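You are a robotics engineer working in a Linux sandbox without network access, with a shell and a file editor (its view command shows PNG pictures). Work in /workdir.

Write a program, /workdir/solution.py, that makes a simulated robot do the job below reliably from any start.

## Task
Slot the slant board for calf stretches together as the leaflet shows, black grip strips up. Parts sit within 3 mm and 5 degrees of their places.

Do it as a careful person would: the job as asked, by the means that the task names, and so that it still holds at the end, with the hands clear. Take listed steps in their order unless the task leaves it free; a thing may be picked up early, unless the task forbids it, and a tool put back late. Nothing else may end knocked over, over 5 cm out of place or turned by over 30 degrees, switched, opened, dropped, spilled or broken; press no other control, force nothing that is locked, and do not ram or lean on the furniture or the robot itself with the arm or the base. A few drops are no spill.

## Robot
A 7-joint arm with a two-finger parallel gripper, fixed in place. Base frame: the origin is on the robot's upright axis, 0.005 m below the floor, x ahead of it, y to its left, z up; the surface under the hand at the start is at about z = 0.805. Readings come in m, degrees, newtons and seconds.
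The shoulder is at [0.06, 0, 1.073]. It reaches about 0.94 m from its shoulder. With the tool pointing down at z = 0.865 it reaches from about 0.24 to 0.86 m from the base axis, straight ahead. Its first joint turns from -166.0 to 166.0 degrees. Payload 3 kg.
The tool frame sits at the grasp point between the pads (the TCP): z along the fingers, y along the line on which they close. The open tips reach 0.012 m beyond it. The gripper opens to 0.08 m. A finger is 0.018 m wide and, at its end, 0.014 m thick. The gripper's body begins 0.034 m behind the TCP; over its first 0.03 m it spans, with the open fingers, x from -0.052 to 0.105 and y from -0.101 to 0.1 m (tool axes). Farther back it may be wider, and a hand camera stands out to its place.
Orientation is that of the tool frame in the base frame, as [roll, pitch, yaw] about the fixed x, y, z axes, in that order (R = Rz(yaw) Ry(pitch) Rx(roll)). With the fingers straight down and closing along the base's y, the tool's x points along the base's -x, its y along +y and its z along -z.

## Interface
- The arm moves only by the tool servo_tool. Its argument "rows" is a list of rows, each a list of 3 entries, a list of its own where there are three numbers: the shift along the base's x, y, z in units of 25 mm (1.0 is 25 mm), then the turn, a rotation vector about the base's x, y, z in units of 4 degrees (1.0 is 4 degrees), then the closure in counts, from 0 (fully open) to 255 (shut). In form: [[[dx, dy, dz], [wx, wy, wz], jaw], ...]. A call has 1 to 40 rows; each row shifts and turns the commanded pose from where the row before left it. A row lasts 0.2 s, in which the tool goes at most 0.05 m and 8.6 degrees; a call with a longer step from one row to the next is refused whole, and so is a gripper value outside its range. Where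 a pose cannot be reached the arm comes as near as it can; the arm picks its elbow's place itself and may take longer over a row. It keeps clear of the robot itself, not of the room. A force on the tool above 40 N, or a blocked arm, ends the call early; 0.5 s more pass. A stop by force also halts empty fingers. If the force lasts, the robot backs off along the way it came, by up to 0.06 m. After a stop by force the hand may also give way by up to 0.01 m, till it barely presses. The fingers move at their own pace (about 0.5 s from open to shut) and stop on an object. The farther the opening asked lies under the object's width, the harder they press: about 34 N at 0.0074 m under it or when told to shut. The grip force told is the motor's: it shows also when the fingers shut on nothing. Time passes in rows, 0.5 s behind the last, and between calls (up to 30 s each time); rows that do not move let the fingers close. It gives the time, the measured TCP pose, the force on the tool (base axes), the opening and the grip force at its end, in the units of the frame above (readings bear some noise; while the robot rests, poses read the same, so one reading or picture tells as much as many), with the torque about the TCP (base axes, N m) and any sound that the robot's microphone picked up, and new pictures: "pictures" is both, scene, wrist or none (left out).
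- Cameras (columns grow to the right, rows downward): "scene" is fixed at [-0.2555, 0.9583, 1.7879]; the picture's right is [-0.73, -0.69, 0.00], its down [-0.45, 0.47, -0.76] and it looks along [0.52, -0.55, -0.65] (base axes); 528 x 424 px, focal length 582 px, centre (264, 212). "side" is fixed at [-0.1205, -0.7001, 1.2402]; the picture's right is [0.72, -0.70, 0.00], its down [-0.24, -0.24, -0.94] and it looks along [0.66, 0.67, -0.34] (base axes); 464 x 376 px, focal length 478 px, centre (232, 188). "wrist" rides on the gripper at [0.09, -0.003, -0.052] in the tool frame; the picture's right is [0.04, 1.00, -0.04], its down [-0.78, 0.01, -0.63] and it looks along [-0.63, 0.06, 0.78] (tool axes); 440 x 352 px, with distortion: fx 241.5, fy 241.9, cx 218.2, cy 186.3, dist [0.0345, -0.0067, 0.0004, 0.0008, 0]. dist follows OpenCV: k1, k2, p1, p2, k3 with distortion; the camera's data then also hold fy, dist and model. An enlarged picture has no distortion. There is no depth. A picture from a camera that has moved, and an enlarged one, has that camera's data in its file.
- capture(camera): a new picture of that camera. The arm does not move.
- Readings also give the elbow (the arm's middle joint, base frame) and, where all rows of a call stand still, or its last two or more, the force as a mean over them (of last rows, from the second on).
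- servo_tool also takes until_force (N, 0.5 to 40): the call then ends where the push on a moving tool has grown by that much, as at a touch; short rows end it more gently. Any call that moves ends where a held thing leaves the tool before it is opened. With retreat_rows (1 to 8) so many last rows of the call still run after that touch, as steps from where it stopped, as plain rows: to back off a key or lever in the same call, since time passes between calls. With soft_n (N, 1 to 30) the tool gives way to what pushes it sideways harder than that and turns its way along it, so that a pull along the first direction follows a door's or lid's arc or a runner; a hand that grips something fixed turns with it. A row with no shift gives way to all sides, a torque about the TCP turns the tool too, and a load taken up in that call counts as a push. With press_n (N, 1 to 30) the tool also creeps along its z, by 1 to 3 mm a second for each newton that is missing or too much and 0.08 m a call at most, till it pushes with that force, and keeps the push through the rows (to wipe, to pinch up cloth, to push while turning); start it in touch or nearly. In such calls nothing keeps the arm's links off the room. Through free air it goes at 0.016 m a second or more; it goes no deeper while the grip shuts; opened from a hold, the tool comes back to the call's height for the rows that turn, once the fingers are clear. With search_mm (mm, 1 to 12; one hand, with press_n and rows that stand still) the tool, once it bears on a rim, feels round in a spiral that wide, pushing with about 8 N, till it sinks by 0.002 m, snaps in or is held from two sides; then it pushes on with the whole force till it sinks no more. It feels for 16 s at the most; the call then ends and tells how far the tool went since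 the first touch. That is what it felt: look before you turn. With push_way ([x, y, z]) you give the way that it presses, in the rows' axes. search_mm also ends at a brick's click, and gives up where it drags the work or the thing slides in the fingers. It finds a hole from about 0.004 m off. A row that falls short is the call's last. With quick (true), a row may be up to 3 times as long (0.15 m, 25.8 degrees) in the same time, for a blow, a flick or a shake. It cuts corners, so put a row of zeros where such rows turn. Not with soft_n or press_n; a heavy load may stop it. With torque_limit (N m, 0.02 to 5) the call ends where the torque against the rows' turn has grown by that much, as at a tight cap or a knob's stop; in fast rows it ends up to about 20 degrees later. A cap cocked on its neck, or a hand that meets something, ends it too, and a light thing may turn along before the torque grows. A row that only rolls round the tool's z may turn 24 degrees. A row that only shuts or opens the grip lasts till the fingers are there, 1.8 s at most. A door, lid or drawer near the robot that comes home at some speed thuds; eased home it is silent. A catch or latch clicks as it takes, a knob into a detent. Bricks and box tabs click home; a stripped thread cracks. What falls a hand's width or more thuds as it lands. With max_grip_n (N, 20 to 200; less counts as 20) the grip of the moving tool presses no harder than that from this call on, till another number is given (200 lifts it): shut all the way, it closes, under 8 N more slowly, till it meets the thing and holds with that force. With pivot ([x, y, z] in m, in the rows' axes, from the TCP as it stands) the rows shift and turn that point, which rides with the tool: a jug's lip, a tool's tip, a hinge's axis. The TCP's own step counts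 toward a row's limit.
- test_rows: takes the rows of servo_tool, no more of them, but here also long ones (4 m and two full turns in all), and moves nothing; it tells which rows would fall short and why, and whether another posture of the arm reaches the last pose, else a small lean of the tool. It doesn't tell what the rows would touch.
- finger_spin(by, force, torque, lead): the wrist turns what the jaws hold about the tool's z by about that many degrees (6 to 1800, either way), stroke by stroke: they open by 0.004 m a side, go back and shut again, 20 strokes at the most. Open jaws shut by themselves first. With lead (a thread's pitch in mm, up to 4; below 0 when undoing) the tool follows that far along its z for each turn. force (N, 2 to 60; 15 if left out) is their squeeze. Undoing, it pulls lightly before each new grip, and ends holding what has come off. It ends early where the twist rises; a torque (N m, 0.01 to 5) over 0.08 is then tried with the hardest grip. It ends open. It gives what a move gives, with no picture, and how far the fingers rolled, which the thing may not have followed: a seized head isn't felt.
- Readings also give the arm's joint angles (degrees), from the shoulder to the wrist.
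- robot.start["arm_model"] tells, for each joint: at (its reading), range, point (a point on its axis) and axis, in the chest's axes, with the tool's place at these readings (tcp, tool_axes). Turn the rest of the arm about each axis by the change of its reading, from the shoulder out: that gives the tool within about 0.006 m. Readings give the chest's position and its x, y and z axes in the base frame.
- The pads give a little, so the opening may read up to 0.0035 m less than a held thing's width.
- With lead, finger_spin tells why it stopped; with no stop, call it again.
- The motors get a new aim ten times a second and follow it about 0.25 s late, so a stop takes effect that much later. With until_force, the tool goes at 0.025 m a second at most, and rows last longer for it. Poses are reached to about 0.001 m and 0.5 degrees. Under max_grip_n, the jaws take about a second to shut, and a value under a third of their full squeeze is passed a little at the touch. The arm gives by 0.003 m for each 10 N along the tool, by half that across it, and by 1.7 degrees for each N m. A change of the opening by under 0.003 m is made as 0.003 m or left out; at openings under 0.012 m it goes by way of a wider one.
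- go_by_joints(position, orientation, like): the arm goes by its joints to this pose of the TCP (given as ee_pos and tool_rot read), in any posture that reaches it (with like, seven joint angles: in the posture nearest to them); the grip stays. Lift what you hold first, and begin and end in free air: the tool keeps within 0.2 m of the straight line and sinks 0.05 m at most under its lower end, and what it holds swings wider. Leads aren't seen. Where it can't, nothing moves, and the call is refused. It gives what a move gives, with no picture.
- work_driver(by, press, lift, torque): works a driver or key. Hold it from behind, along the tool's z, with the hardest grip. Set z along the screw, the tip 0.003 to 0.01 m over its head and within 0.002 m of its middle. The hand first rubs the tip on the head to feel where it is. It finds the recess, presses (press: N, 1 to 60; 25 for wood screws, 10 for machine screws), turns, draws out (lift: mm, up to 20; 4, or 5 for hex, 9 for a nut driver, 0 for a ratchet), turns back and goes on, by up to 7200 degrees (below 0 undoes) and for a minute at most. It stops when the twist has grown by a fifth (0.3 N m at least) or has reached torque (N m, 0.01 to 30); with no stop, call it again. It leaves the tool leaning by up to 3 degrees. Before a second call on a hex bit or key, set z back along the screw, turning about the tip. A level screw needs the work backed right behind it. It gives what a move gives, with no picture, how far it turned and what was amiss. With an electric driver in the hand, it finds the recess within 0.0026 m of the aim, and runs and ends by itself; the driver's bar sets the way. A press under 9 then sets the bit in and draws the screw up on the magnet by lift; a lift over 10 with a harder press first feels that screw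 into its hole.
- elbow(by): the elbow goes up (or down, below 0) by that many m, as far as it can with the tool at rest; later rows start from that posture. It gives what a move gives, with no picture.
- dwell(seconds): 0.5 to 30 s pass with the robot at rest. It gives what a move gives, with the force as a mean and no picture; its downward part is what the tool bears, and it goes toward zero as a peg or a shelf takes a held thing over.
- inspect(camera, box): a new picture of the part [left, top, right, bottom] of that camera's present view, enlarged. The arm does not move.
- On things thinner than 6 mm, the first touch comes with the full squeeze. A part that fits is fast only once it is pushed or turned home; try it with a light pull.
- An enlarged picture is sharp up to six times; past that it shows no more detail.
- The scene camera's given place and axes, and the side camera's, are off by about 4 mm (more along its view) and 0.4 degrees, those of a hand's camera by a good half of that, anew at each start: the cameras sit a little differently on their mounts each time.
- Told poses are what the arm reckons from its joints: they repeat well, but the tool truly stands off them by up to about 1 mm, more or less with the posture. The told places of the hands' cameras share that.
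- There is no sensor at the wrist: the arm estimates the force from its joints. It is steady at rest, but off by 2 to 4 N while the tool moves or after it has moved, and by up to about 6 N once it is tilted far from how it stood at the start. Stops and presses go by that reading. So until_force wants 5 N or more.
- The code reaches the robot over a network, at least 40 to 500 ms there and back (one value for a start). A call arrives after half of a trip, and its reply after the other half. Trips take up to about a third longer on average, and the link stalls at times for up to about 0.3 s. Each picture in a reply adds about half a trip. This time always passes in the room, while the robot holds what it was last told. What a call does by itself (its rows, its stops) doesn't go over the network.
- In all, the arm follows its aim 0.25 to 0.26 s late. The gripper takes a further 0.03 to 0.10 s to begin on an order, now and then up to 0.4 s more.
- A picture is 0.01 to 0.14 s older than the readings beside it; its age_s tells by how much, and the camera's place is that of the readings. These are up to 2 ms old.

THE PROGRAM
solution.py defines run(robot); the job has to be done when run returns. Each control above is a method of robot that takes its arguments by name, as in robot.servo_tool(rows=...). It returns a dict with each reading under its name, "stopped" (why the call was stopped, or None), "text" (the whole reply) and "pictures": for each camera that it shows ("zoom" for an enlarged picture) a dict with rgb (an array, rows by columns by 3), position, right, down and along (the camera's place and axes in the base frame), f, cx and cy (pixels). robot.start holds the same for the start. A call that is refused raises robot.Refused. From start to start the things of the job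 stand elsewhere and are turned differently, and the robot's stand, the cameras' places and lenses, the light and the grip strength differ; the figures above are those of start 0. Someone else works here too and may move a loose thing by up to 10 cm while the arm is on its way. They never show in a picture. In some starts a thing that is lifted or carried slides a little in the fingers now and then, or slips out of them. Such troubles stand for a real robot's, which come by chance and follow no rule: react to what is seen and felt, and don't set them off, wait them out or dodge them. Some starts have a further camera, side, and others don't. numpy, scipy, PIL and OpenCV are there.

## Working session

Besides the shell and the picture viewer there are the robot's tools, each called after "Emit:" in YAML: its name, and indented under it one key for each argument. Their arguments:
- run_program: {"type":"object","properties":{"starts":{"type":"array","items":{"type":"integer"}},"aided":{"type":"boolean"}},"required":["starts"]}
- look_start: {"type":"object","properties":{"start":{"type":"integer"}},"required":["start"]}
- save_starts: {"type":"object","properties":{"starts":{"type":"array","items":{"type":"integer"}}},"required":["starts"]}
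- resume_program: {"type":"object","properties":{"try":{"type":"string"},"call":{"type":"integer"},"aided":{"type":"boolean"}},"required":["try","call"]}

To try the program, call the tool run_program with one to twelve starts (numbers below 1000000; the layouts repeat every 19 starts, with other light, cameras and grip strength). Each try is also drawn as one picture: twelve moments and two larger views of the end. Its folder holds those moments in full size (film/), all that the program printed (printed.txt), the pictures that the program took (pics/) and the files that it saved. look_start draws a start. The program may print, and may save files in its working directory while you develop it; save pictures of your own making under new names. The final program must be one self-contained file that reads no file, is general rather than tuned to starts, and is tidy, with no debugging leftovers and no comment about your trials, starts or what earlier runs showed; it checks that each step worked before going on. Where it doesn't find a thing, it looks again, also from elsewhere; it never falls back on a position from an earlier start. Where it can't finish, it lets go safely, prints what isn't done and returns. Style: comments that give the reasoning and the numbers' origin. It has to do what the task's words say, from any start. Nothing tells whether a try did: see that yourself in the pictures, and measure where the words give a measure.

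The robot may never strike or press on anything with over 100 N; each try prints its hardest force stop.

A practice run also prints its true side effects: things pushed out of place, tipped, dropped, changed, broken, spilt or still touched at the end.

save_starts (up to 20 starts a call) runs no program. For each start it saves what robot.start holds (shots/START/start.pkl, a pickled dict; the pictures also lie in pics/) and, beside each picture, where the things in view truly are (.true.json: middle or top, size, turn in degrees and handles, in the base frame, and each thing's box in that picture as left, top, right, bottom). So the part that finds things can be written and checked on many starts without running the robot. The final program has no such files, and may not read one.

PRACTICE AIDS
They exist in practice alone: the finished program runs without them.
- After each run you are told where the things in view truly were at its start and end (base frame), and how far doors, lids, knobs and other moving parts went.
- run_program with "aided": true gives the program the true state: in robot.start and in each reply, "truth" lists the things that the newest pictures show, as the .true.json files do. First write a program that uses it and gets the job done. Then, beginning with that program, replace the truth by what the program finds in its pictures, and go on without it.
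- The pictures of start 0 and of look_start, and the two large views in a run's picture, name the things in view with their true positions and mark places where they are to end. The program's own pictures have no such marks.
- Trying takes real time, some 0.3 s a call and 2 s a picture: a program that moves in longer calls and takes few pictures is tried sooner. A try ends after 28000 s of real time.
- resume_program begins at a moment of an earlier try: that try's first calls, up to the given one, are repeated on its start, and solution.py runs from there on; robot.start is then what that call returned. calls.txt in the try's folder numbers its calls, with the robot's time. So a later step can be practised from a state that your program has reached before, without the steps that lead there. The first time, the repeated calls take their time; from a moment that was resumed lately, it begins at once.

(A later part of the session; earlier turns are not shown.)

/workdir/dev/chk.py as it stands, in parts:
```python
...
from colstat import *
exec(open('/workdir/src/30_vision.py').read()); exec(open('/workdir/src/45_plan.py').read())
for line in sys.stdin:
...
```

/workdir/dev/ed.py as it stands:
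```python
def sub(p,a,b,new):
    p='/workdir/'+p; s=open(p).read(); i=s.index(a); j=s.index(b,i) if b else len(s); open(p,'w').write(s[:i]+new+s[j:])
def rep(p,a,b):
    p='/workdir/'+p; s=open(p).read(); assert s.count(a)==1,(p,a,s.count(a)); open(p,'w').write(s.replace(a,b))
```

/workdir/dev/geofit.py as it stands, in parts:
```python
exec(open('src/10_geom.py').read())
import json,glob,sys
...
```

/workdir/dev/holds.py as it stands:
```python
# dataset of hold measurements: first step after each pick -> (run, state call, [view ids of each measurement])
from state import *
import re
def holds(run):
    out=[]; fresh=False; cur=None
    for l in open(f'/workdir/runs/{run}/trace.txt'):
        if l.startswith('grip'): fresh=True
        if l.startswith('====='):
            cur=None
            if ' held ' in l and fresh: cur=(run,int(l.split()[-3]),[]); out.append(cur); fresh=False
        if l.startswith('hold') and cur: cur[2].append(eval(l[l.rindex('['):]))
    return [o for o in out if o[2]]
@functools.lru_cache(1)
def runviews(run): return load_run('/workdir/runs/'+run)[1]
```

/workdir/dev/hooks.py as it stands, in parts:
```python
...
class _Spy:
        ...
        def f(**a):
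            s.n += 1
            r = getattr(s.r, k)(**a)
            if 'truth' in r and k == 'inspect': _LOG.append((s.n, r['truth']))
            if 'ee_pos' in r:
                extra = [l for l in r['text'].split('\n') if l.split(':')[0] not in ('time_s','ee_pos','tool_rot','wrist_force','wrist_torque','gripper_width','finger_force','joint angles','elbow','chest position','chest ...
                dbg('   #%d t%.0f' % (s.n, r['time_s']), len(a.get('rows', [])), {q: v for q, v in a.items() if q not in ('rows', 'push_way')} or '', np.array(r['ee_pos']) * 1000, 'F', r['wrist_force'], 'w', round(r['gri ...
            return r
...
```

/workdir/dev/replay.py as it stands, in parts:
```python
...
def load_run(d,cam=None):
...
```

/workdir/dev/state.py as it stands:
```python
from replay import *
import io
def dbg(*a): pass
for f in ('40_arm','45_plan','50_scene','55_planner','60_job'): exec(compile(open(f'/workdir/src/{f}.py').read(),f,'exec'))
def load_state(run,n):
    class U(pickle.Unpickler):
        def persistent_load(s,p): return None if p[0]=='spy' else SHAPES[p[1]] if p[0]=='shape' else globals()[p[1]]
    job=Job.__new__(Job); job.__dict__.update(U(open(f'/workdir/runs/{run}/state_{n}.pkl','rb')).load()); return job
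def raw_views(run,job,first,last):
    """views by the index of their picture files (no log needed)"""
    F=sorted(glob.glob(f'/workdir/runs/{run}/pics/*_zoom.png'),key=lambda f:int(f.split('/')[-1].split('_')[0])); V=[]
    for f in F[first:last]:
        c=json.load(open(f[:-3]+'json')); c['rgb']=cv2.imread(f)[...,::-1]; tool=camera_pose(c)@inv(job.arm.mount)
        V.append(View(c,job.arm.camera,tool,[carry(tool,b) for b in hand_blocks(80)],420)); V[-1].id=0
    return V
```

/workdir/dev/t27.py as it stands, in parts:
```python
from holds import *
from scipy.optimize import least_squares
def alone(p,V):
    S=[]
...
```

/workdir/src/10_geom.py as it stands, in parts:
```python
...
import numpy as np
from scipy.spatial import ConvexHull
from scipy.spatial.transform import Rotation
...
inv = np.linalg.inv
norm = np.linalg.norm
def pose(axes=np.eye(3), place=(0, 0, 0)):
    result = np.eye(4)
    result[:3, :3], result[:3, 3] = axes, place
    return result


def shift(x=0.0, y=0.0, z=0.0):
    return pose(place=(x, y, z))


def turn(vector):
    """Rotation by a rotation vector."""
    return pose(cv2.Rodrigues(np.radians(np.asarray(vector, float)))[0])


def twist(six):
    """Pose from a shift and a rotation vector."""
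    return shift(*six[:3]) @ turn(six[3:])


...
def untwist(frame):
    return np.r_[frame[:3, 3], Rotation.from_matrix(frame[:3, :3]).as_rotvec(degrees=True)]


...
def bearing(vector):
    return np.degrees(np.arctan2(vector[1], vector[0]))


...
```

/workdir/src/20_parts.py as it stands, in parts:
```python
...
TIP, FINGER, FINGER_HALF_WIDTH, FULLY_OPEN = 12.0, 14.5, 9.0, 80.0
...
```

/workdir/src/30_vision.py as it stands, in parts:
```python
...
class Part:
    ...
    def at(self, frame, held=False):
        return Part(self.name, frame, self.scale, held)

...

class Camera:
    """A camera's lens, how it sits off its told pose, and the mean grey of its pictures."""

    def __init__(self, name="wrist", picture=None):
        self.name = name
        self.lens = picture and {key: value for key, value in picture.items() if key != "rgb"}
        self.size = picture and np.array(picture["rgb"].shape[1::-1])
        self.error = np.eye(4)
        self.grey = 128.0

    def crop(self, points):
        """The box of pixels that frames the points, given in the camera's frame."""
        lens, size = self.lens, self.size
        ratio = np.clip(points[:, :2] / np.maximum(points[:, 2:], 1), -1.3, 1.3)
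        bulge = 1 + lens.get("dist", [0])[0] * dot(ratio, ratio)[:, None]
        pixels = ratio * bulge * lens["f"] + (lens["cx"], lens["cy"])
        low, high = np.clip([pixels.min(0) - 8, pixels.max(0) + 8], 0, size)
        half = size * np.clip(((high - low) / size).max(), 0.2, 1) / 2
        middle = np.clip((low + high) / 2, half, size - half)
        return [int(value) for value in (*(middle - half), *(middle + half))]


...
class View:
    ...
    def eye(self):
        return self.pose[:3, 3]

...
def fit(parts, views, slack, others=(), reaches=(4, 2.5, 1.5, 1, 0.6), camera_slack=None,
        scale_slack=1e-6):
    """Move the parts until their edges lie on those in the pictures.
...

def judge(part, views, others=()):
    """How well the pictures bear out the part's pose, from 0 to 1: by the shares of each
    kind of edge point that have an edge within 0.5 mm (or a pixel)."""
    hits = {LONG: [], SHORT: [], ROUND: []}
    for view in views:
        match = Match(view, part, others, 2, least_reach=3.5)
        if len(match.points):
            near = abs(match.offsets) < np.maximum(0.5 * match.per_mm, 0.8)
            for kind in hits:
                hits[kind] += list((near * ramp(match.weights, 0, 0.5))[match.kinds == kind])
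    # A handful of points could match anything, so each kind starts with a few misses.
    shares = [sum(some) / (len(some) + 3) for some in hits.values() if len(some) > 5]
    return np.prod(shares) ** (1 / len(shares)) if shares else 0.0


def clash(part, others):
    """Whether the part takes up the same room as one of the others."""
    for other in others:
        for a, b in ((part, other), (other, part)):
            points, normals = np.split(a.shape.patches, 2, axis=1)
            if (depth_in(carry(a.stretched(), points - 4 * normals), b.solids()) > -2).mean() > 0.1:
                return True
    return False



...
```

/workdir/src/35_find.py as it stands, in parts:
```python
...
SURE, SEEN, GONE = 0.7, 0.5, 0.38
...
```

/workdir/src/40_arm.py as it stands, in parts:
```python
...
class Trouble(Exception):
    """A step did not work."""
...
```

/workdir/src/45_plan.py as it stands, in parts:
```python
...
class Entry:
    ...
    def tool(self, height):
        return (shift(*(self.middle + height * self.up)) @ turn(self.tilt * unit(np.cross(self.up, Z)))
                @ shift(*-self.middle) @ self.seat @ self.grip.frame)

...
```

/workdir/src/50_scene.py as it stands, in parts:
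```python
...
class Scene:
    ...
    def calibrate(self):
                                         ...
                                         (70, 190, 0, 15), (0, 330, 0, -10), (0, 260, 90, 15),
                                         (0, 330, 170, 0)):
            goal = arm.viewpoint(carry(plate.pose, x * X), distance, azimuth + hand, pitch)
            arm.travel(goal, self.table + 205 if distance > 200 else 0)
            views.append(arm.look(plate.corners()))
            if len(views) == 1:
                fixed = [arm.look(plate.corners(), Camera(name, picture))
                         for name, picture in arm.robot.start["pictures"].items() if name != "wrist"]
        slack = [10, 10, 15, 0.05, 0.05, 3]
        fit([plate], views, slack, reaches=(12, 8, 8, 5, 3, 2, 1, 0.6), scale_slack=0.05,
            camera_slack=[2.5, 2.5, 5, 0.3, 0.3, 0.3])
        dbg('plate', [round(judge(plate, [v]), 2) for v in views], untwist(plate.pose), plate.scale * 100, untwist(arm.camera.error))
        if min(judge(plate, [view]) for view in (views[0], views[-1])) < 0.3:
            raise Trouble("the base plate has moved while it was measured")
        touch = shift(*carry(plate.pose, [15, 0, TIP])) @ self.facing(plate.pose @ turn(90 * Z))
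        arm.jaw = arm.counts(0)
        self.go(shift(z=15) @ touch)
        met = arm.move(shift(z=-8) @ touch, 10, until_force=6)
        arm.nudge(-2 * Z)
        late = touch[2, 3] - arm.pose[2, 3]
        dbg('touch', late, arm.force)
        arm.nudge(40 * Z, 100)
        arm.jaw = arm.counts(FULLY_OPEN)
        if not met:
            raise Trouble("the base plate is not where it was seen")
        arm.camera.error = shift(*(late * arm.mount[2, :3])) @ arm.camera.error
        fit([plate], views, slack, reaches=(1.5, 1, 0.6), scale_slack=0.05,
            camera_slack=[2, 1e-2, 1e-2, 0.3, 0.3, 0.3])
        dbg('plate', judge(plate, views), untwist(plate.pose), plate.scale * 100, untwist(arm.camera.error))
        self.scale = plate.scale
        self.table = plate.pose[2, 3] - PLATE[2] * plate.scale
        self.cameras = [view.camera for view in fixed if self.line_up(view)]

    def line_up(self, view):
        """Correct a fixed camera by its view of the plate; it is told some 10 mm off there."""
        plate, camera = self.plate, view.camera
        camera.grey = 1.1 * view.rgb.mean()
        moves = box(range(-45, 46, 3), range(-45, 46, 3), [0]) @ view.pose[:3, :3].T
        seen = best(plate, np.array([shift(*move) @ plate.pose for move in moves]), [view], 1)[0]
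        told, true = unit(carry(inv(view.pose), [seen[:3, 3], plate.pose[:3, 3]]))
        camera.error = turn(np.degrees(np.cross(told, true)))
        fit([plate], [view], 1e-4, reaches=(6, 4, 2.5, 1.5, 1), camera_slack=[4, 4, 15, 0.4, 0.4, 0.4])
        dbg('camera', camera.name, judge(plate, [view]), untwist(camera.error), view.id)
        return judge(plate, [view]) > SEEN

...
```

```bash
cd /workdir/dev && grep -n 'shift(\*-' ../src/*.py; cat > /tmp/e.py <<'EOF'
from ed import *
rep('src/10_geom.py','''def twist(six):''','''def turn_about(point, vector):
    return shift(*point) @ turn(vector) @ shift(*-point)


def twist(six):''')
rep('src/30_vision.py','''def clash(part, others):''','''def reconcile(plate, views, height=None):
    """Set the plate's pose, its scale and the error of the hand's camera so that the views
    agree. The plate's height may be given. Returns how far the worst view is still off.

    Each posture of the arm has its own error, so each view is first fitted alone, and then
    all count alike. A small tilt of the hand that they share is allowed for."""
    sightings = []
    for view in views:
        seen = plate.at(plate.pose)
        fit([seen], [view], [10, 10, 10, 1, 1, 3], reaches=(8, 8, 5, 3, 2, 1, 0.6))
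        sightings.append(inv(view.pose) @ seen.pose)

    def unpack(values):
        frame = shift(*values[:3]) @ plate.pose @ turn(values[3] * Z)
        return frame, 1 + values[4] / 100, twist(values[5:11]), np.r_[values[11:], 0]

    def misses(values):
        frame, growth, error, tilt = unpack(values)
        return np.array([untwist(inv(frame) @ turn_about(view.tool[:3, 3], tilt) @ view.told @ error
                                 @ pose(seen[:3, :3], growth * seen[:3, 3]))
                         for view, seen in zip(views, sightings)])

    def residuals(values):
        # The arm's poses scatter by some 0.3 mm and 0.07 degrees; one view tells the plate's
        # tilt to 0.2 degrees.
        return np.r_[(misses(values) / [0.3, 0.3, 0.4, 0.2, 0.2, 0.07]).ravel(),
                     values[5:] / np.r_[HAND_CAMERA_SLACK, 0.15, 0.15],
                     0 if height is None else (plate.pose[2, 3] + values[2] - height) / 0.1]

    values = least_squares(residuals, np.zeros(13)).x
    worst = norm(misses(values)[:, :3], axis=1).max()
    plate.pose, growth, views[0].camera.error, _ = unpack(values)
    plate.scale *= growth
    return worst


def clash(part, others):''')
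rep('src/30_vision.py','''class Camera:
''','''# How far the cameras may sit off their told poses, along and about their own axes.
HAND_CAMERA_SLACK = [2.5, 2.5, 5, 0.3, 0.3, 0.3]
FIXED_CAMERA_SLACK = [4, 4, 15, 0.4, 0.4, 0.4]


class Camera:
''')
rep('src/10_geom.py','from scipy.spatial import ConvexHull','from scipy.optimize import least_squares\nfrom scipy.spatial import ConvexHull')
sub('src/50_scene.py','        slack = [10, 10, 15, 0.05, 0.05, 3]','        touch = shift','''        fit([plate], views, [10, 10, 15, 1e-3, 1e-3, 3], reaches=(12, 8, 8, 5, 3), scale_slack=0.05,
            camera_slack=HAND_CAMERA_SLACK)
        worst = reconcile(plate, views)
        dbg('plate', worst, [round(judge(plate, [v]), 2) for v in views], untwist(plate.pose), plate.scale * 100, untwist(arm.camera.error))
        if worst > 3 or judge(plate, views) < GONE:
            raise Trouble("the base plate has moved while it was measured")
''')
rep('src/50_scene.py','''        late = touch[2, 3] - arm.pose[2, 3]
        dbg('touch', late, arm.force)
''','''        height = arm.pose[2, 3] - TIP
        dbg('touch', touch[2, 3] - arm.pose[2, 3], arm.force)
''')
sub('src/50_scene.py','        arm.camera.error = shift(*(late',"        dbg('plate', judge(plate, views)","        reconcile(plate, views, height)\n")
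rep('src/50_scene.py','camera_slack=[4, 4, 15, 0.4, 0.4, 0.4]','camera_slack=FIXED_CAMERA_SLACK')
EOF
python3 /tmp/e.py 2>&1 || PYTHONPATH=. python3 /tmp/e.py; cat > t29.py <<'EOF'
from holds import *
import os
for run in sorted(os.path.basename(r) for r in glob.glob('/workdir/runs/020_*')+glob.glob('/workdir/runs/018_start[12][2568]')):
    L,D,ids,cam=load_run('/workdir/runs/'+run); W=[w[0] for w in L['views'] if w[3]==0]; V=[D[i] for i in W[6:13]]
    job=load_state(run,min(int(f.split('_')[-1][:-4]) for f in glob.glob(f'/workdir/runs/{run}/state_*'))); p=job.scene.plate; z=p.pose[2,3]
    p.pose=shift(*p.pose[:3,3]+[3,-3,4])@turn((bearing(p.pose[:3,0])+.5)*Z); cam.error=np.eye(4); t=time.time()
    fit([p], V, [10, 10, 15, 1e-3, 1e-3, 3], reaches=(12, 8, 8, 5, 3), scale_slack=0.05,camera_slack=HAND_CAMERA_SLACK)
    w=reconcile(p,V); z0=p.pose[2,3]; j=judge(p,V); w2=reconcile(p,V,z); out=[]; t=time.time()-t
    for _,n,vs in holds(run)[:5]:
        held=load_state(run,n).scene.held; q=held.at(held.pose,True); fit([q],[D[vs[0][0]]],[1.5,2,1.5,.15,.8,1],(),(5,3,2,1,.6))
        if judge(q,[D[vs[0][0]]])>.7 and held.name!='slat': out.append(untwist(q.pose@inv(held.pose))[[1,5]])
    print(run,np.r_[w,w2,j,judge(p,V),z0-z,t],untwist(cam.error),'hold',np.median(out,0))
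EOF
python3 t29.py; grep -n 'SEEN, \|GONE *=\|, GONE' ../src/*.py | head
```

```text
../src/40_arm.py:174:                frame = shift(*point) @ swing @ shift(*-point) @ frame
../src/40_arm.py:203:                       @ shift(*-middle) @ self.aim])
../src/45_plan.py:89:                @ shift(*-self.middle) @ self.seat @ self.grip.frame)
../src/50_scene.py:309:        return shift(*np.mean(actual, 0)) @ turn(swing * Z) @ shift(*-ideal.mean(0)) @ goal
../src/60_job.py:238:        arm.move(shift(*-3 * up) @ top, 15, until_force=10)
Traceback (most recent call last):
  File "/tmp/e.py", line 1, in <module>
    from ed import *
ModuleNotFoundError: No module named 'ed'
018_start12 [ 0.51  0.53  0.92  0.91 -0.67  0.67] [ 1.36  0.67 -1.63  0.08  0.19  0.04] hold [ 0.2  -0.01]
018_start15 [ 0.81  0.79  0.88  0.87 -0.51  0.7 ] [ 0.07 -1.69  3.95  0.03 -0.22 -0.01] hold [-0.    0.02]
018_start18 [ 0.34  0.34  0.95  0.93 -0.4   0.68] [ 1.53 -1.12 -0.91 -0.08 -0.22  0.15] hold [-0.18  0.03]
018_start22 [ 3.38  4.84  0.5   0.25 -5.83  0.72] [-0.04  0.09  3.49 -0.09 -0.09  0.41] hold [-0.94  0.42]
018_start25 [ 0.55  0.55  0.65  0.65 -0.1   0.73] [-0.52 -2.12  5.51 -0.26  0.06 -0.23] hold [0.02 0.2 ]
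018_start26 [ 0.42  0.41  0.95  0.94 -0.27  0.71] [-1.75  4.57  0.97 -0.04  0.11  0.02] hold [0.1  0.04]
020_start21 [ 0.4   0.45  0.88  0.87 -0.65  0.67] [-0.68 -1.19  1.43 -0.17 -0.03 -0.09] hold [-0.17  0.  ]
020_start30 [ 0.44  0.45  0.96  0.97 -0.01  0.71] [ 3.5  -1.45 -2.34 -0.17 -0.05 -0.05] hold [-0.23  0.01]
020_start32 [ 0.32  0.38  0.87  0.86 -0.51  0.68] [ 0.55 -1.34 -2.09 -0.1   0.11 -0.2 ] hold [-0.3  0.1]
020_start39 [0.96 1.02 0.33 0.36 0.43 0.68] [-0.51  2.16 -3.5  -0.17  0.18  0.25] hold [-0.15  0.1 ]
020_start43 [ 0.4   0.39  0.68  0.66 -0.63  0.72] [-1.1  -0.32 -3.84  0.17 -0.17  0.  ] hold [-0.01  0.21]
020_start46 [ 0.46  0.47  0.89  0.89 -0.15  0.72] [-0.05 -1.27 -2.77 -0.12  0.13 -0.02] hold [-0.11  0.1 ]
020_start48 [ 0.37  0.37  0.96  0.95 -0.12  0.72] [ 0.79 -0.07 -2.55 -0.02 -0.13  0.23] hold [-0.21  0.  ]
020_start55 [0.65 0.63 0.95 0.95 0.42 0.76] [-0.69 -2.24  1.82 -0.16  0.12 -0.14] hold [-0.45  0.15]
../src/35_find.py:8:SURE, SEEN, GONE = 0.7, 0.5, 0.38
../src/50_scene.py:280:            scores, least = likeness(held, twists(slips) @ held.pose, views), max(seen.score + 0.08, GONE)
../src/50_scene.py:345:        rough, most = np.r_[[plate.pose], rough], GONE
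```

```bash
cd /workdir/dev && cat > t30.py <<'EOF'
from holds import *
run='018_start22'
L,D,ids,cam=load_run('/workdir/runs/'+run); W=[w[0] for w in L['views'] if w[3]==0]; V=[D[i] for i in W[6:13]]
job=load_state(run,min(int(f.split('_')[-1][:-4]) for f in glob.glob(f'/workdir/runs/{run}/state_*'))); p0=job.scene.plate; print(untwist(p0.pose),p0.scale,untwist(cam.error))
for d in ([3,-3,4],[0,0,6],[-1,-1,6],[0,0,0]):
  for R in ((12, 8, 8, 5, 3),(12,8,8,5,3,2,1,.6),(12,12,12,8,8,8,5,5,3)):
    p=p0.at(shift(*p0.pose[:3,3]+d)@turn((bearing(p0.pose[:3,0])+.5)*Z)); cam.error=np.eye(4)
    fit([p], V, [10, 10, 15, 1e-3, 1e-3, 3], reaches=R, scale_slack=0.05,camera_slack=HAND_CAMERA_SLACK)
    print(d,len(R),untwist(p.pose),round(p.scale,3),untwist(cam.error),[round(judge(p,[v]),2) for v in V]); print('     ',[round(reconcile(p,V),2) for _ in range(3)])
EOF
python3 t30.py | sed 's/np.float64//g'; cat ../src/35_find.py
```

```text
[384.55 385.24 813.78   0.02   0.02 -68.2 ] 0.9521343253897013 [ 0.57  1.4   3.96  0.18 -0.09 -0.23]
[3, -3, 4] 5 [384.55 385.21 813.16   0.     0.   -68.18] 0.952 [ 0.47  0.97  4.65  0.15 -0.08 -0.24] [np.float32(0.89), np.float32(0.9), np.float32(0.96), np.float32(0.97), np.float32(0.92), np.float32(0.9), np.float32(0.94)]
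      [(3.38), (3.85), (3.78)]
[3, -3, 4] 8 [384.52 385.21 813.15   0.     0.   -68.19] 0.952 [ 0.49  0.93  4.67  0.15 -0.09 -0.23] [np.float32(0.87), np.float32(0.9), np.float32(0.96), np.float32(0.97), np.float32(0.91), np.float32(0.89), np.float32(0.94)]
      [(3.4), (3.88), (3.73)]
[3, -3, 4] 9 [384.55 385.22 813.16   0.     0.   -68.18] 0.952 [ 0.48  0.97  4.65  0.15 -0.08 -0.24] [np.float32(0.89), np.float32(0.9), np.float32(0.96), np.float32(0.97), np.float32(0.92), np.float32(0.9), np.float32(0.94)]
      [(3.4), (3.87), (3.62)]
[0, 0, 6] 5 [384.55 385.21 813.16   0.     0.   -68.18] 0.952 [ 0.47  0.97  4.64  0.15 -0.08 -0.24] [np.float32(0.89), np.float32(0.9), np.float32(0.96), np.float32(0.97), np.float32(0.92), np.float32(0.9), np.float32(0.94)]
      [(3.41), (3.89), (3.61)]
[0, 0, 6] 8 [384.52 385.21 813.15   0.     0.   -68.19] 0.952 [ 0.49  0.93  4.67  0.15 -0.09 -0.23] [np.float32(0.87), np.float32(0.9), np.float32(0.96), np.float32(0.97), np.float32(0.91), np.float32(0.89), np.float32(0.94)]
      [(3.42), (3.89), (3.83)]
[0, 0, 6] 9 [384.55 385.22 813.16   0.     0.   -68.18] 0.952 [ 0.48  0.97  4.64  0.15 -0.08 -0.24] [np.float32(0.89), np.float32(0.9), np.float32(0.96), np.float32(0.97), np.float32(0.92), np.float32(0.9), np.float32(0.94)]
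      [(3.51), (3.85), (3.8)]
[-1, -1, 6] 5 [384.55 385.21 813.16   0.     0.   -68.18] 0.952 [ 0.47  0.97  4.65  0.15 -0.08 -0.24] [np.float32(0.89), np.float32(0.9), np.float32(0.96), np.float32(0.97), np.float32(0.92), np.float32(0.9), np.float32(0.94)]
      [(3.44), (3.84), (3.86)]
[-1, -1, 6] 8 [384.52 385.21 813.15   0.     0.   -68.19] 0.952 [ 0.49  0.93  4.67  0.15 -0.08 -0.23] [np.float32(0.87), np.float32(0.9), np.float32(0.96), np.float32(0.97), np.float32(0.91), np.float32(0.89), np.float32(0.94)]
      [(3.47), (3.84), (3.81)]
[-1, -1, 6] 9 [384.55 385.22 813.16   0.     0.   -68.18] 0.952 [ 0.48  0.97  4.65  0.15 -0.08 -0.24] [np.float32(0.89), np.float32(0.9), np.float32(0.96), np.float32(0.97), np.float32(0.92), np.float32(0.9), np.float32(0.94)]
      [(3.41), (3.9), (3.67)]
[0, 0, 0] 5 [384.55 385.21 813.15   0.     0.   -68.18] 0.952 [ 0.48  0.97  4.65  0.15 -0.08 -0.24] [np.float32(0.89), np.float32(0.9), np.float32(0.96), np.float32(0.97), np.float32(0.92), np.float32(0.9), np.float32(0.94)]
      [(3.43), (3.93), (3.67)]
[0, 0, 0] 8 [384.52 385.21 813.15   0.     0.   -68.19] 0.952 [ 0.49  0.93  4.67  0.15 -0.09 -0.23] [np.float32(0.87), np.float32(0.9), np.float32(0.96), np.float32(0.97), np.float32(0.91), np.float32(0.9), np.float32(0.94)]
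      [(3.39), (3.9), (3.83)]
[0, 0, 0] 9 [384.55 385.22 813.16   0.     0.   -68.18] 0.952 [ 0.48  0.97  4.65  0.15 -0.08 -0.24] [np.float32(0.89), np.float32(0.9), np.float32(0.96), np.float32(0.97), np.float32(0.92), np.float32(0.9), np.float32(0.94)]
      [(3.73), (3.78), (3.78)]


# --------------------------------------------------------------------------------------
# Finding: each straight line in a picture may be an edge of the part that is sought.
# --------------------------------------------------------------------------------------

# Scores of judge(): a true pose gets 0.6 to 0.95, an empty place about 0.2.
SURE, SEEN, GONE = 0.7, 0.5, 0.38
# Scores of find(), which count colours too: look-alikes in the room stay below CLEAR.
CLEAR, LIKELY = 0.57, 0.48
NO_POSES = np.zeros((0, 4, 4))


def segments(view, table):
    """The rays to both ends of each straight line that is over 30 mm long on the table."""
    if view.segments is None:
        red, green, blue = np.moveaxis(16 * np.sqrt(view.rgb), -1, 0)
        found = [cv2.createLineSegmentDetector(0, 0.8, 0.6, 1.0).detect(tone.astype(np.uint8))[0]
                 for tone in ((red + green + blue) / 3, np.clip(128 + red - blue, 0, 255))]
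        pixels = np.concatenate([np.zeros((0, 1, 4))] + [f for f in found if f is not None])
        rays = view.rays(pixels.reshape(-1, 2, 2))
        rays = rays[rays[..., 2].max(1) < -0.5]
        spots = view.meet(rays, table)
        view.segments = rays[norm(spots[:, 1] - spots[:, 0], axis=1) > 30]
    return view.segments


def resting_poses(part, view, table):
    """The poses that come of sliding and turning the part where it rests, until one of its
    edges covers a line in the picture."""
    rays, frames = segments(view, table), [NO_POSES]
    normals = unit(np.cross(rays[:, 0], rays[:, 1]))
    for start, end, ridge in part.shape.lines:
        start, end = carry(part.stretched(), [start, end])
        way, length = unit(end - start), norm(end - start)
        if part.pose[2, :3] @ ridge < 0.5:
            continue
        # The edge has to lie in the plane of the two rays, which it does at two headings.
        spread = np.arccos(np.clip(-normals[:, 2] * way[2] / norm(normals[:, :2], axis=1)
                                   / norm(way[:2]), -1, 1))
        for side, along in itertools.product((-1, 1), np.arange(12, length - 10, 4)):
            angles = bearing(normals.T) - bearing(way) + side * np.degrees(spread)
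            axes = Rotation.from_rotvec(np.outer(angles, Z), degrees=True).as_matrix()
            point = start + along * way
            spots = view.meet(rays, point[2])
            moves = np.tile(np.eye(4), (len(rays), 1, 1))
            moves[:, :3, :3], moves[:, :3, 3] = axes, spots.mean(1) - axes @ point
            fits = 0.4 * norm(spots[:, 1] - spots[:, 0], axis=1) < min(along, length - along)
            frames.append(moves[fits] @ part.pose)
    return np.concatenate(frames)


def middles_of(part, frames):
    return (frames @ np.r_[part.at(np.eye(4)).middle(), 1])[:, :3]


def best(part, frames, views, count):
    return frames[np.argsort(-likeness(part, frames, views))[:count]]


def polish(part, frames, views, slack):
    """The likeliest of the poses, after they have been jiggled by less and less."""
    dice = np.random.default_rng(0)
    middle = shift(*part.at(np.eye(4)).middle())
    for share, count in ((1, 8), (0.7, 6), (0.5, 4), (0.3, 2)):
        steps = np.r_[[np.zeros(6)], dice.normal(size=(40, 6)) * slack * share]
        jiggles = middle @ twists(steps) @ inv(middle)
        frames = (best(part, frames, views, count)[:, None] @ jiggles).reshape(-1, 4, 4)
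    return part.at(best(part, frames, views, 1)[0], part.held)


def resting(part, up, height):
    """The part on a level surface, with its middle over the origin and the given axis up."""
    stance = turn(180 * X if up[2] < 0 else 90 * np.cross(up, Z))
    x, y, _ = part.at(stance).middle()
    return part.at(shift(-x, -y, height - part.at(stance).corners()[:, 2].min()) @ stance)


def at_rest(part, ups, views, table):
    """Rough poses of a part that rests level, with one of the given axes up, on the table
    or on something as thick as the plate."""
    rough = [NO_POSES]
    for up, view in itertools.product(ups, views):
        if len(segments(view, table)):
            frames = resting_poses(resting(part, up, table + FELT), view, table)
            frames = best(part, frames, [view], 800)
            # One picture can't tell the height, so the others get a choice along its rays.
            sight = middles_of(part, frames) - view.eye
            for rise in range(-16, 17, 8):
                rough.append(frames.copy())
                rough[-1][:, :3, 3] += rise * sight / sight[:, 2:]
    return np.concatenate(rough)


def line_in_room(rays, view, views, table):
    """The ends of a line of the picture, at the heights where the other views see it too."""
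    heights = table + np.arange(-3.0, 200, 3)
    ends = view.meet(rays[:, None], heights[:, None])
    # Every pair of heights that is no steeper than 50 degrees.
    first, last = np.nonzero(abs(heights[:, None] - heights) < 1.2 * norm(ends[0, 0] - ends[1, 0]))
    support = np.zeros(len(first))
    for other in views:
        local = carry(inv(other.pose), ends).astype(np.float32)
        a, b = local[..., :2] / np.maximum(local[..., 2:], 1)
        along = b[last] - a[first]
        x, y = (a[first] + along * np.linspace(0.05, 0.95, 6, dtype=np.float32)[:, None, None]).T
        support += other.look_up(x, y, other.direction(*along.T)[:, None], 0)[0].mean(1)
    return np.array([ends[0, first[support.argmax()]], ends[1, last[support.argmax()]]])


def lines_in_room(part, view, views, table, known):
    """The 30 boldest lines of the picture that may be edges of the part: they have its colour
    on one side, and lie neither on the desk nor on a known part."""
    rays, lines = segments(view, table), []
    if not len(rays):
        return lines
    helpers = sorted(views, key=lambda other: norm(other.eye - view.eye))[1:5]
    starts, ends = np.swapaxes(view.project(view.eye + 100 * rays), 0, 1)
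    pixels, side = np.linspace(starts, ends, 10), 2.5 * unit(ends - starts)[:, ::-1] * (1, -1)
    left, right = (sample(view.rgb, pixels + way).mean(0) for way in (side, -side))
    colour = np.maximum(view.colours(left), view.colours(right))[part.shape.colours[-1]]
    for k in np.argsort(-colour * norm(np.log((left + 15) / (right + 15)), axis=1) * norm(ends - starts, axis=1))[:120]:
        points = np.linspace(*line_in_room(rays[k], view, helpers, table), 5)
        if points[:, 2].max() > table + 9 and all(depth_in(points, other.solids()).min() < -5 for other in known):
            lines.append(points[[0, -1]])
    return lines[:30]


def leaning(part, views, table, known):
    """Rough poses of a part that lies any way at all: rolled about each line in the room."""
    rolls = np.array([turn(angle * X) for angle in range(0, 360, 15 if part.name in BARS else 5)])
    rolls = np.r_[rolls, turn(180 * Y) @ rolls]
    edges = [(part.scale * norm(end - start),
              inv(pose(np.c_[unit(end - start), unit(ridge), unit(np.cross(end - start, ridge))],
                       part.scale * (start + end) / 2)))
             for start, end, ridge in part.shape.lines if start[1] > 0 or part.name == "wedge"]
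    rough = [NO_POSES]
    for view in views:
        for start, end in lines_in_room(part, view, views, table, known):
            way, level = unit(end - start), unit(np.cross(Z, end - start))
            line = pose(np.c_[way, level, np.cross(way, level)], (start + end) / 2) @ rolls
            line, frames = line[line[:, :3, 1] @ unit(view.eye - start) > -0.6], [NO_POSES]
            for length, back in edges:
                play = (length - norm(end - start) + 8) * (norm(end - start) > length / 3)
                frames += [line @ (shift(slide) @ back) for slide in np.arange(3 - play / 2, play / 2, 6)]
            frames = np.concatenate(frames)
            lowest = (frames[:, 2, :3] @ part.shape.corners.T).min(1) * part.scale + frames[:, 2, 3]
            rough.append(best(part, frames[lowest > table - 12], [view], 200))
    return np.concatenate(rough)


def find(part, rough, views, known, wanted=1):
    """Up to `wanted` such parts near the rough poses, besides the known ones; surest first."""
    middles = middles_of(part, rough)
    scores, found, chosen = likeness(part, rough, views), [], []
    for other in known:
        scores[depth_in(middles, other.solids()) > -4] = 0
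    for rank in range(30 * wanted):
        if scores.max(initial=0) < (0.12 if len(chosen) < wanted else 0.55 * chosen[-1].score):
            break
        k = scores.argmax()
        alike = (norm(middles - middles[k], axis=1) < 14) & (abs(rough[:, :, 0] @ rough[k, :, 0]) > 0.99)
        alike &= rough[:, :, 2] @ rough[k, :, 2] > 0.9
        first = scores[k]
        scores[alike] = 0
        near = sorted(views, key=lambda view: norm(view.eye - middles[k]))
        near = [view for view in near if view.shows(part.at(rough[k]).corners()).mean() > 0.6][:5]
        if len(near) > 1:
            guess = polish(part, rough[alike], near, [2, 2, 3, 2, 2, 1.5])
            guess.rough, guess.rank = first, rank
            fit([guess], near, [5, 5, 5, 2, 2, 3], known, scale_slack=1e-6 if known else 0.05)
            guess.score = np.sqrt(judge(guess, near, known) * likeness(guess, guess.pose[None], views)[0])
            found.append(guess)
        chosen = []
        for guess in sorted(found, key=lambda guess: -guess.score):
            if guess.score > LIKELY and len(chosen) < wanted and not clash(guess, known + chosen):
                chosen.append(guess)
    return chosen


class Desk:
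    """A map of where the desk is bare: there it has the colour that prevails round the
    plate, and its grain lies on the same spot from one viewpoint as from the next."""

    CELL, HALF = 2.0, 900.0

    def __init__(self, views, plate, table):
        self.origin, self.table, self.stale = plate.pose[:2, 3] - self.HALF, table, False
        steps = np.arange(0, 2 * self.HALF, self.CELL)
        xs, ys = np.meshgrid(self.origin[0] + steps, self.origin[1] + steps, indexing="ij")
        places = np.dstack([xs, ys, 0 * xs + table])
        plans, seen = [], []
        for view in views:
            pixels = view.project(places)
            plans.append(np.log(sample(view.rgb, pixels) + 8) @ View.OPPONENT.T)
            seen.append(view.shows(places.reshape(-1, 3)).reshape(xs.shape))
        ring = abs(depth_in(places + 5 * Z, plate.solids()) + 25) < 15
        colour = np.median(np.concatenate([plan[ring & mask] for plan, mask in zip(plans, seen)]), 0)
        odd = [norm((cv2.blur(plan, (3, 3)) - colour) / (0.6, 0.11, 0.16), axis=2) > 1 for plan in plans]
        grains = [plan[..., 0] - cv2.GaussianBlur(plan[..., 0], (0, 0), 2) for plan in plans]
        grains = [grain / np.sqrt(cv2.blur(grain ** 2, (9, 9)) + 1e-6) for grain in grains]
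        agree, pairs = 0.0, 0.1
        for a, b, mask_a, mask_b in zip(grains, grains[1:], seen, seen[1:]):
            # The arm's told poses may be a cell out against each other.
            fits = [cv2.blur(a * np.roll(b, step, (0, 1)), (19, 19))
                    for step in itertools.product((-1, 0, 1), repeat=2)]
            agree, pairs = agree + np.max(fits, 0) * (mask_a & mask_b), pairs + (mask_a & mask_b)
        # Small gaps in the agreement are just places where the grain is faint.
        level = cv2.morphologyEx(np.uint8(agree / pairs > 0.3), cv2.MORPH_CLOSE, np.ones((13, 13)))
        bare = (level > 0) & (np.sum(np.logical_and(odd, seen), 0) < 0.4 * np.sum(seen, 0))
        # How far it is from each cell to the nearest thing or edge.
        self.room = self.CELL * cv2.distanceTransform(bare.astype(np.uint8), cv2.DIST_L2, 3)
        # What is not bare, but has bare desk round it, is a thing of unknown height.
        top = np.zeros(bare.shape, np.uint8)
        if self.room.max() > 10:
            cv2.fillConvexPoly(top, cv2.convexHull(np.argwhere(self.room.T > 10).astype(np.int32)), 1)
        self.clutter = top & ~bare
        self.spots = places[::10, ::10][self.room[::10, ::10] > 20]

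    def below(self, points, values):
        cells = np.clip((points[..., :2] - self.origin) / self.CELL, 0, len(values) - 1).astype(int)
        return values[cells[..., 0], cells[..., 1]]

    def risk(self, points):
        """The share of the points that are over things, the lower the more. Most things on
        the desk are about 50 mm high, hardly any over 250 mm."""
        return (self.below(points, self.clutter) * ramp(points[..., 2] - self.table, 250, 50)).mean(-1)
```

```bash
cd /workdir/dev && cat > /tmp/e.py <<'EOF'
from ed import *
sub('src/30_vision.py','    sightings = []\n','    def unpack','''    sightings = {}
    for view in views:
        seen = plate.at(plate.pose)
        fit([seen], [view], [2, 2, 2, 0.5, 0.5, 0.5], reaches=(3, 2, 1.5, 1, 0.6))
        if judge(seen, [view]) > SURE:
            sightings[view] = inv(view.pose) @ seen.pose
    if len(sightings) < len(views) - 2:
        return np.inf

''')
rep('src/30_vision.py','zip(views, sightings)','sightings.items()')
rep('src/35_find.py','''# Scores of judge(): a true pose gets 0.6 to 0.95, an empty place about 0.2.
SURE, SEEN, GONE = 0.7, 0.5, 0.38
''','')
rep('src/30_vision.py','''def judge(part''','''# Scores of judge(): a true pose gets 0.6 to 0.95, an empty place about 0.2.
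SURE, SEEN, GONE = 0.7, 0.5, 0.38


def judge(part''')
rep('src/50_scene.py','if worst > 3 or judge(plate, views) < GONE:','if worst > 2.5:')
EOF
PYTHONPATH=. python3 /tmp/e.py; sed -i 's/glob.glob(.\/workdir\/runs\/018_start\[12\]\[2568\].)/glob.glob("\/workdir\/runs\/018_start[12][2568]")+glob.glob("\/workdir\/runs\/019_*")+glob.glob("\/workdir\/runs\/015_*")/; s/w=reconcile(p,V);/own=[];J=judge;reconcile.__globals__["judge"]=lambda *a:(own.append(J(*a)),own[-1])[1]; w=reconcile(p,V); reconcile.__globals__["judge"]=J;/; s/np.r_\[w,w2/np.r_[min(own),w,w2/' t29.py; python3 t29.py
```

```text
015_start14 [ 0.86  0.42  0.44  0.92  0.91 -0.54  0.62] [ 2.11  0.21  1.7  -0.17  0.02  0.2 ] hold [-0.07  0.13]
015_start16 [ 0.89  0.36  0.39  0.95  0.95 -0.23  0.57] [ 0.62 -1.21  1.23  0.19 -0.2   0.05] hold [0.15 0.08]
015_start4 [ 0.9   0.37  0.4   0.94  0.95 -0.46  0.61] [ 1.31 -1.65 -0.64 -0.06  0.26  0.19] hold [ 0.02 -0.02]
018_start12 [ 0.87  0.49  0.52  0.92  0.92 -0.62  0.56] [ 1.35  0.65 -1.62  0.07  0.19  0.05] hold [ 0.19 -0.01]
018_start15 [ 0.9   0.74  0.74  0.9   0.88 -0.51  0.58] [ 0.16 -1.73  3.98  0.03 -0.24 -0.01] hold [0.07 0.03]
018_start18 [ 0.9   0.35  0.33  0.95  0.94 -0.41  0.6 ] [ 1.49 -1.12 -0.9  -0.08 -0.22  0.16] hold [-0.22  0.03]
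018_start22 [ 0.87  0.37  0.45  0.94  0.94 -0.49  0.58] [ 0.47  0.87  4.01  0.09 -0.08 -0.21] hold [-0.03  0.  ]
018_start25 [ 0.93  0.54  0.54  0.76  0.73 -0.11  0.63] [-0.5  -2.1   5.52 -0.25  0.06 -0.22] hold [0.03 0.21]
018_start26 [ 0.87  0.38  0.37  0.96  0.96 -0.27  0.61] [-1.79  4.58  0.99 -0.03  0.11  0.02] hold [0.06 0.05]
019_start0 [ 0.93  0.35  0.35  0.97  0.97 -0.15  0.57] [-0.28 -0.35  2.06  0.13  0.06  0.04] hold [0.01 0.16]
019_start16 [ 0.9   0.37  0.39  0.95  0.95 -0.16  0.56] [ 0.53 -1.37  1.57  0.18 -0.19  0.01] hold [0.11 0.03]
019_start3 [ 0.89  0.27  0.36  0.95  0.95 -0.58  0.56] [ 0.53 -0.82  0.34 -0.06 -0.02  0.02] hold [-0.2   0.14]
019_start9 [ 0.87  0.45  0.47  0.91  0.9  -0.73  0.58] [-2.08 -0.36  2.88 -0.04  0.26  0.08] hold [-0.33  0.01]
020_start21 [ 0.92  0.37  0.47  0.92  0.89 -0.61  0.53] [-0.7  -1.23  1.41 -0.17 -0.03 -0.09] hold [-0.19  0.01]
020_start30 [ 0.89  0.38  0.38  0.96  0.97 -0.03  0.58] [ 3.54 -1.42 -2.33 -0.16 -0.06 -0.04] hold [-0.21  0.02]
020_start32 [ 0.84  0.31  0.38  0.9   0.88 -0.5   0.55] [ 0.53 -1.32 -2.09 -0.09  0.11 -0.2 ] hold [-0.32  0.1 ]
020_start39 [0.9  0.95 1.04 0.39 0.4  0.46 0.57] [-0.62  2.09 -3.51 -0.18  0.2   0.26] hold [-0.25  0.1 ]
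020_start43 [ 0.9   0.38  0.41  0.75  0.71 -0.62  0.59] [-1.2  -0.33 -3.84  0.17 -0.16  0.01] hold [-0.08  0.21]
020_start46 [ 0.9   0.43  0.44  0.91  0.9  -0.14  0.56] [ 0.01 -1.3  -2.77 -0.13  0.12 -0.03] hold [-0.06  0.09]
020_start48 [ 0.88  0.34  0.35  0.96  0.96 -0.09  0.55] [ 0.81 -0.09 -2.55 -0.03 -0.14  0.22] hold [-0.18 -0.  ]
020_start55 [0.91 0.55 0.53 0.96 0.95 0.43 0.57] [-0.65 -2.28  1.82 -0.16  0.11 -0.15] hold [-0.42  0.15]
```

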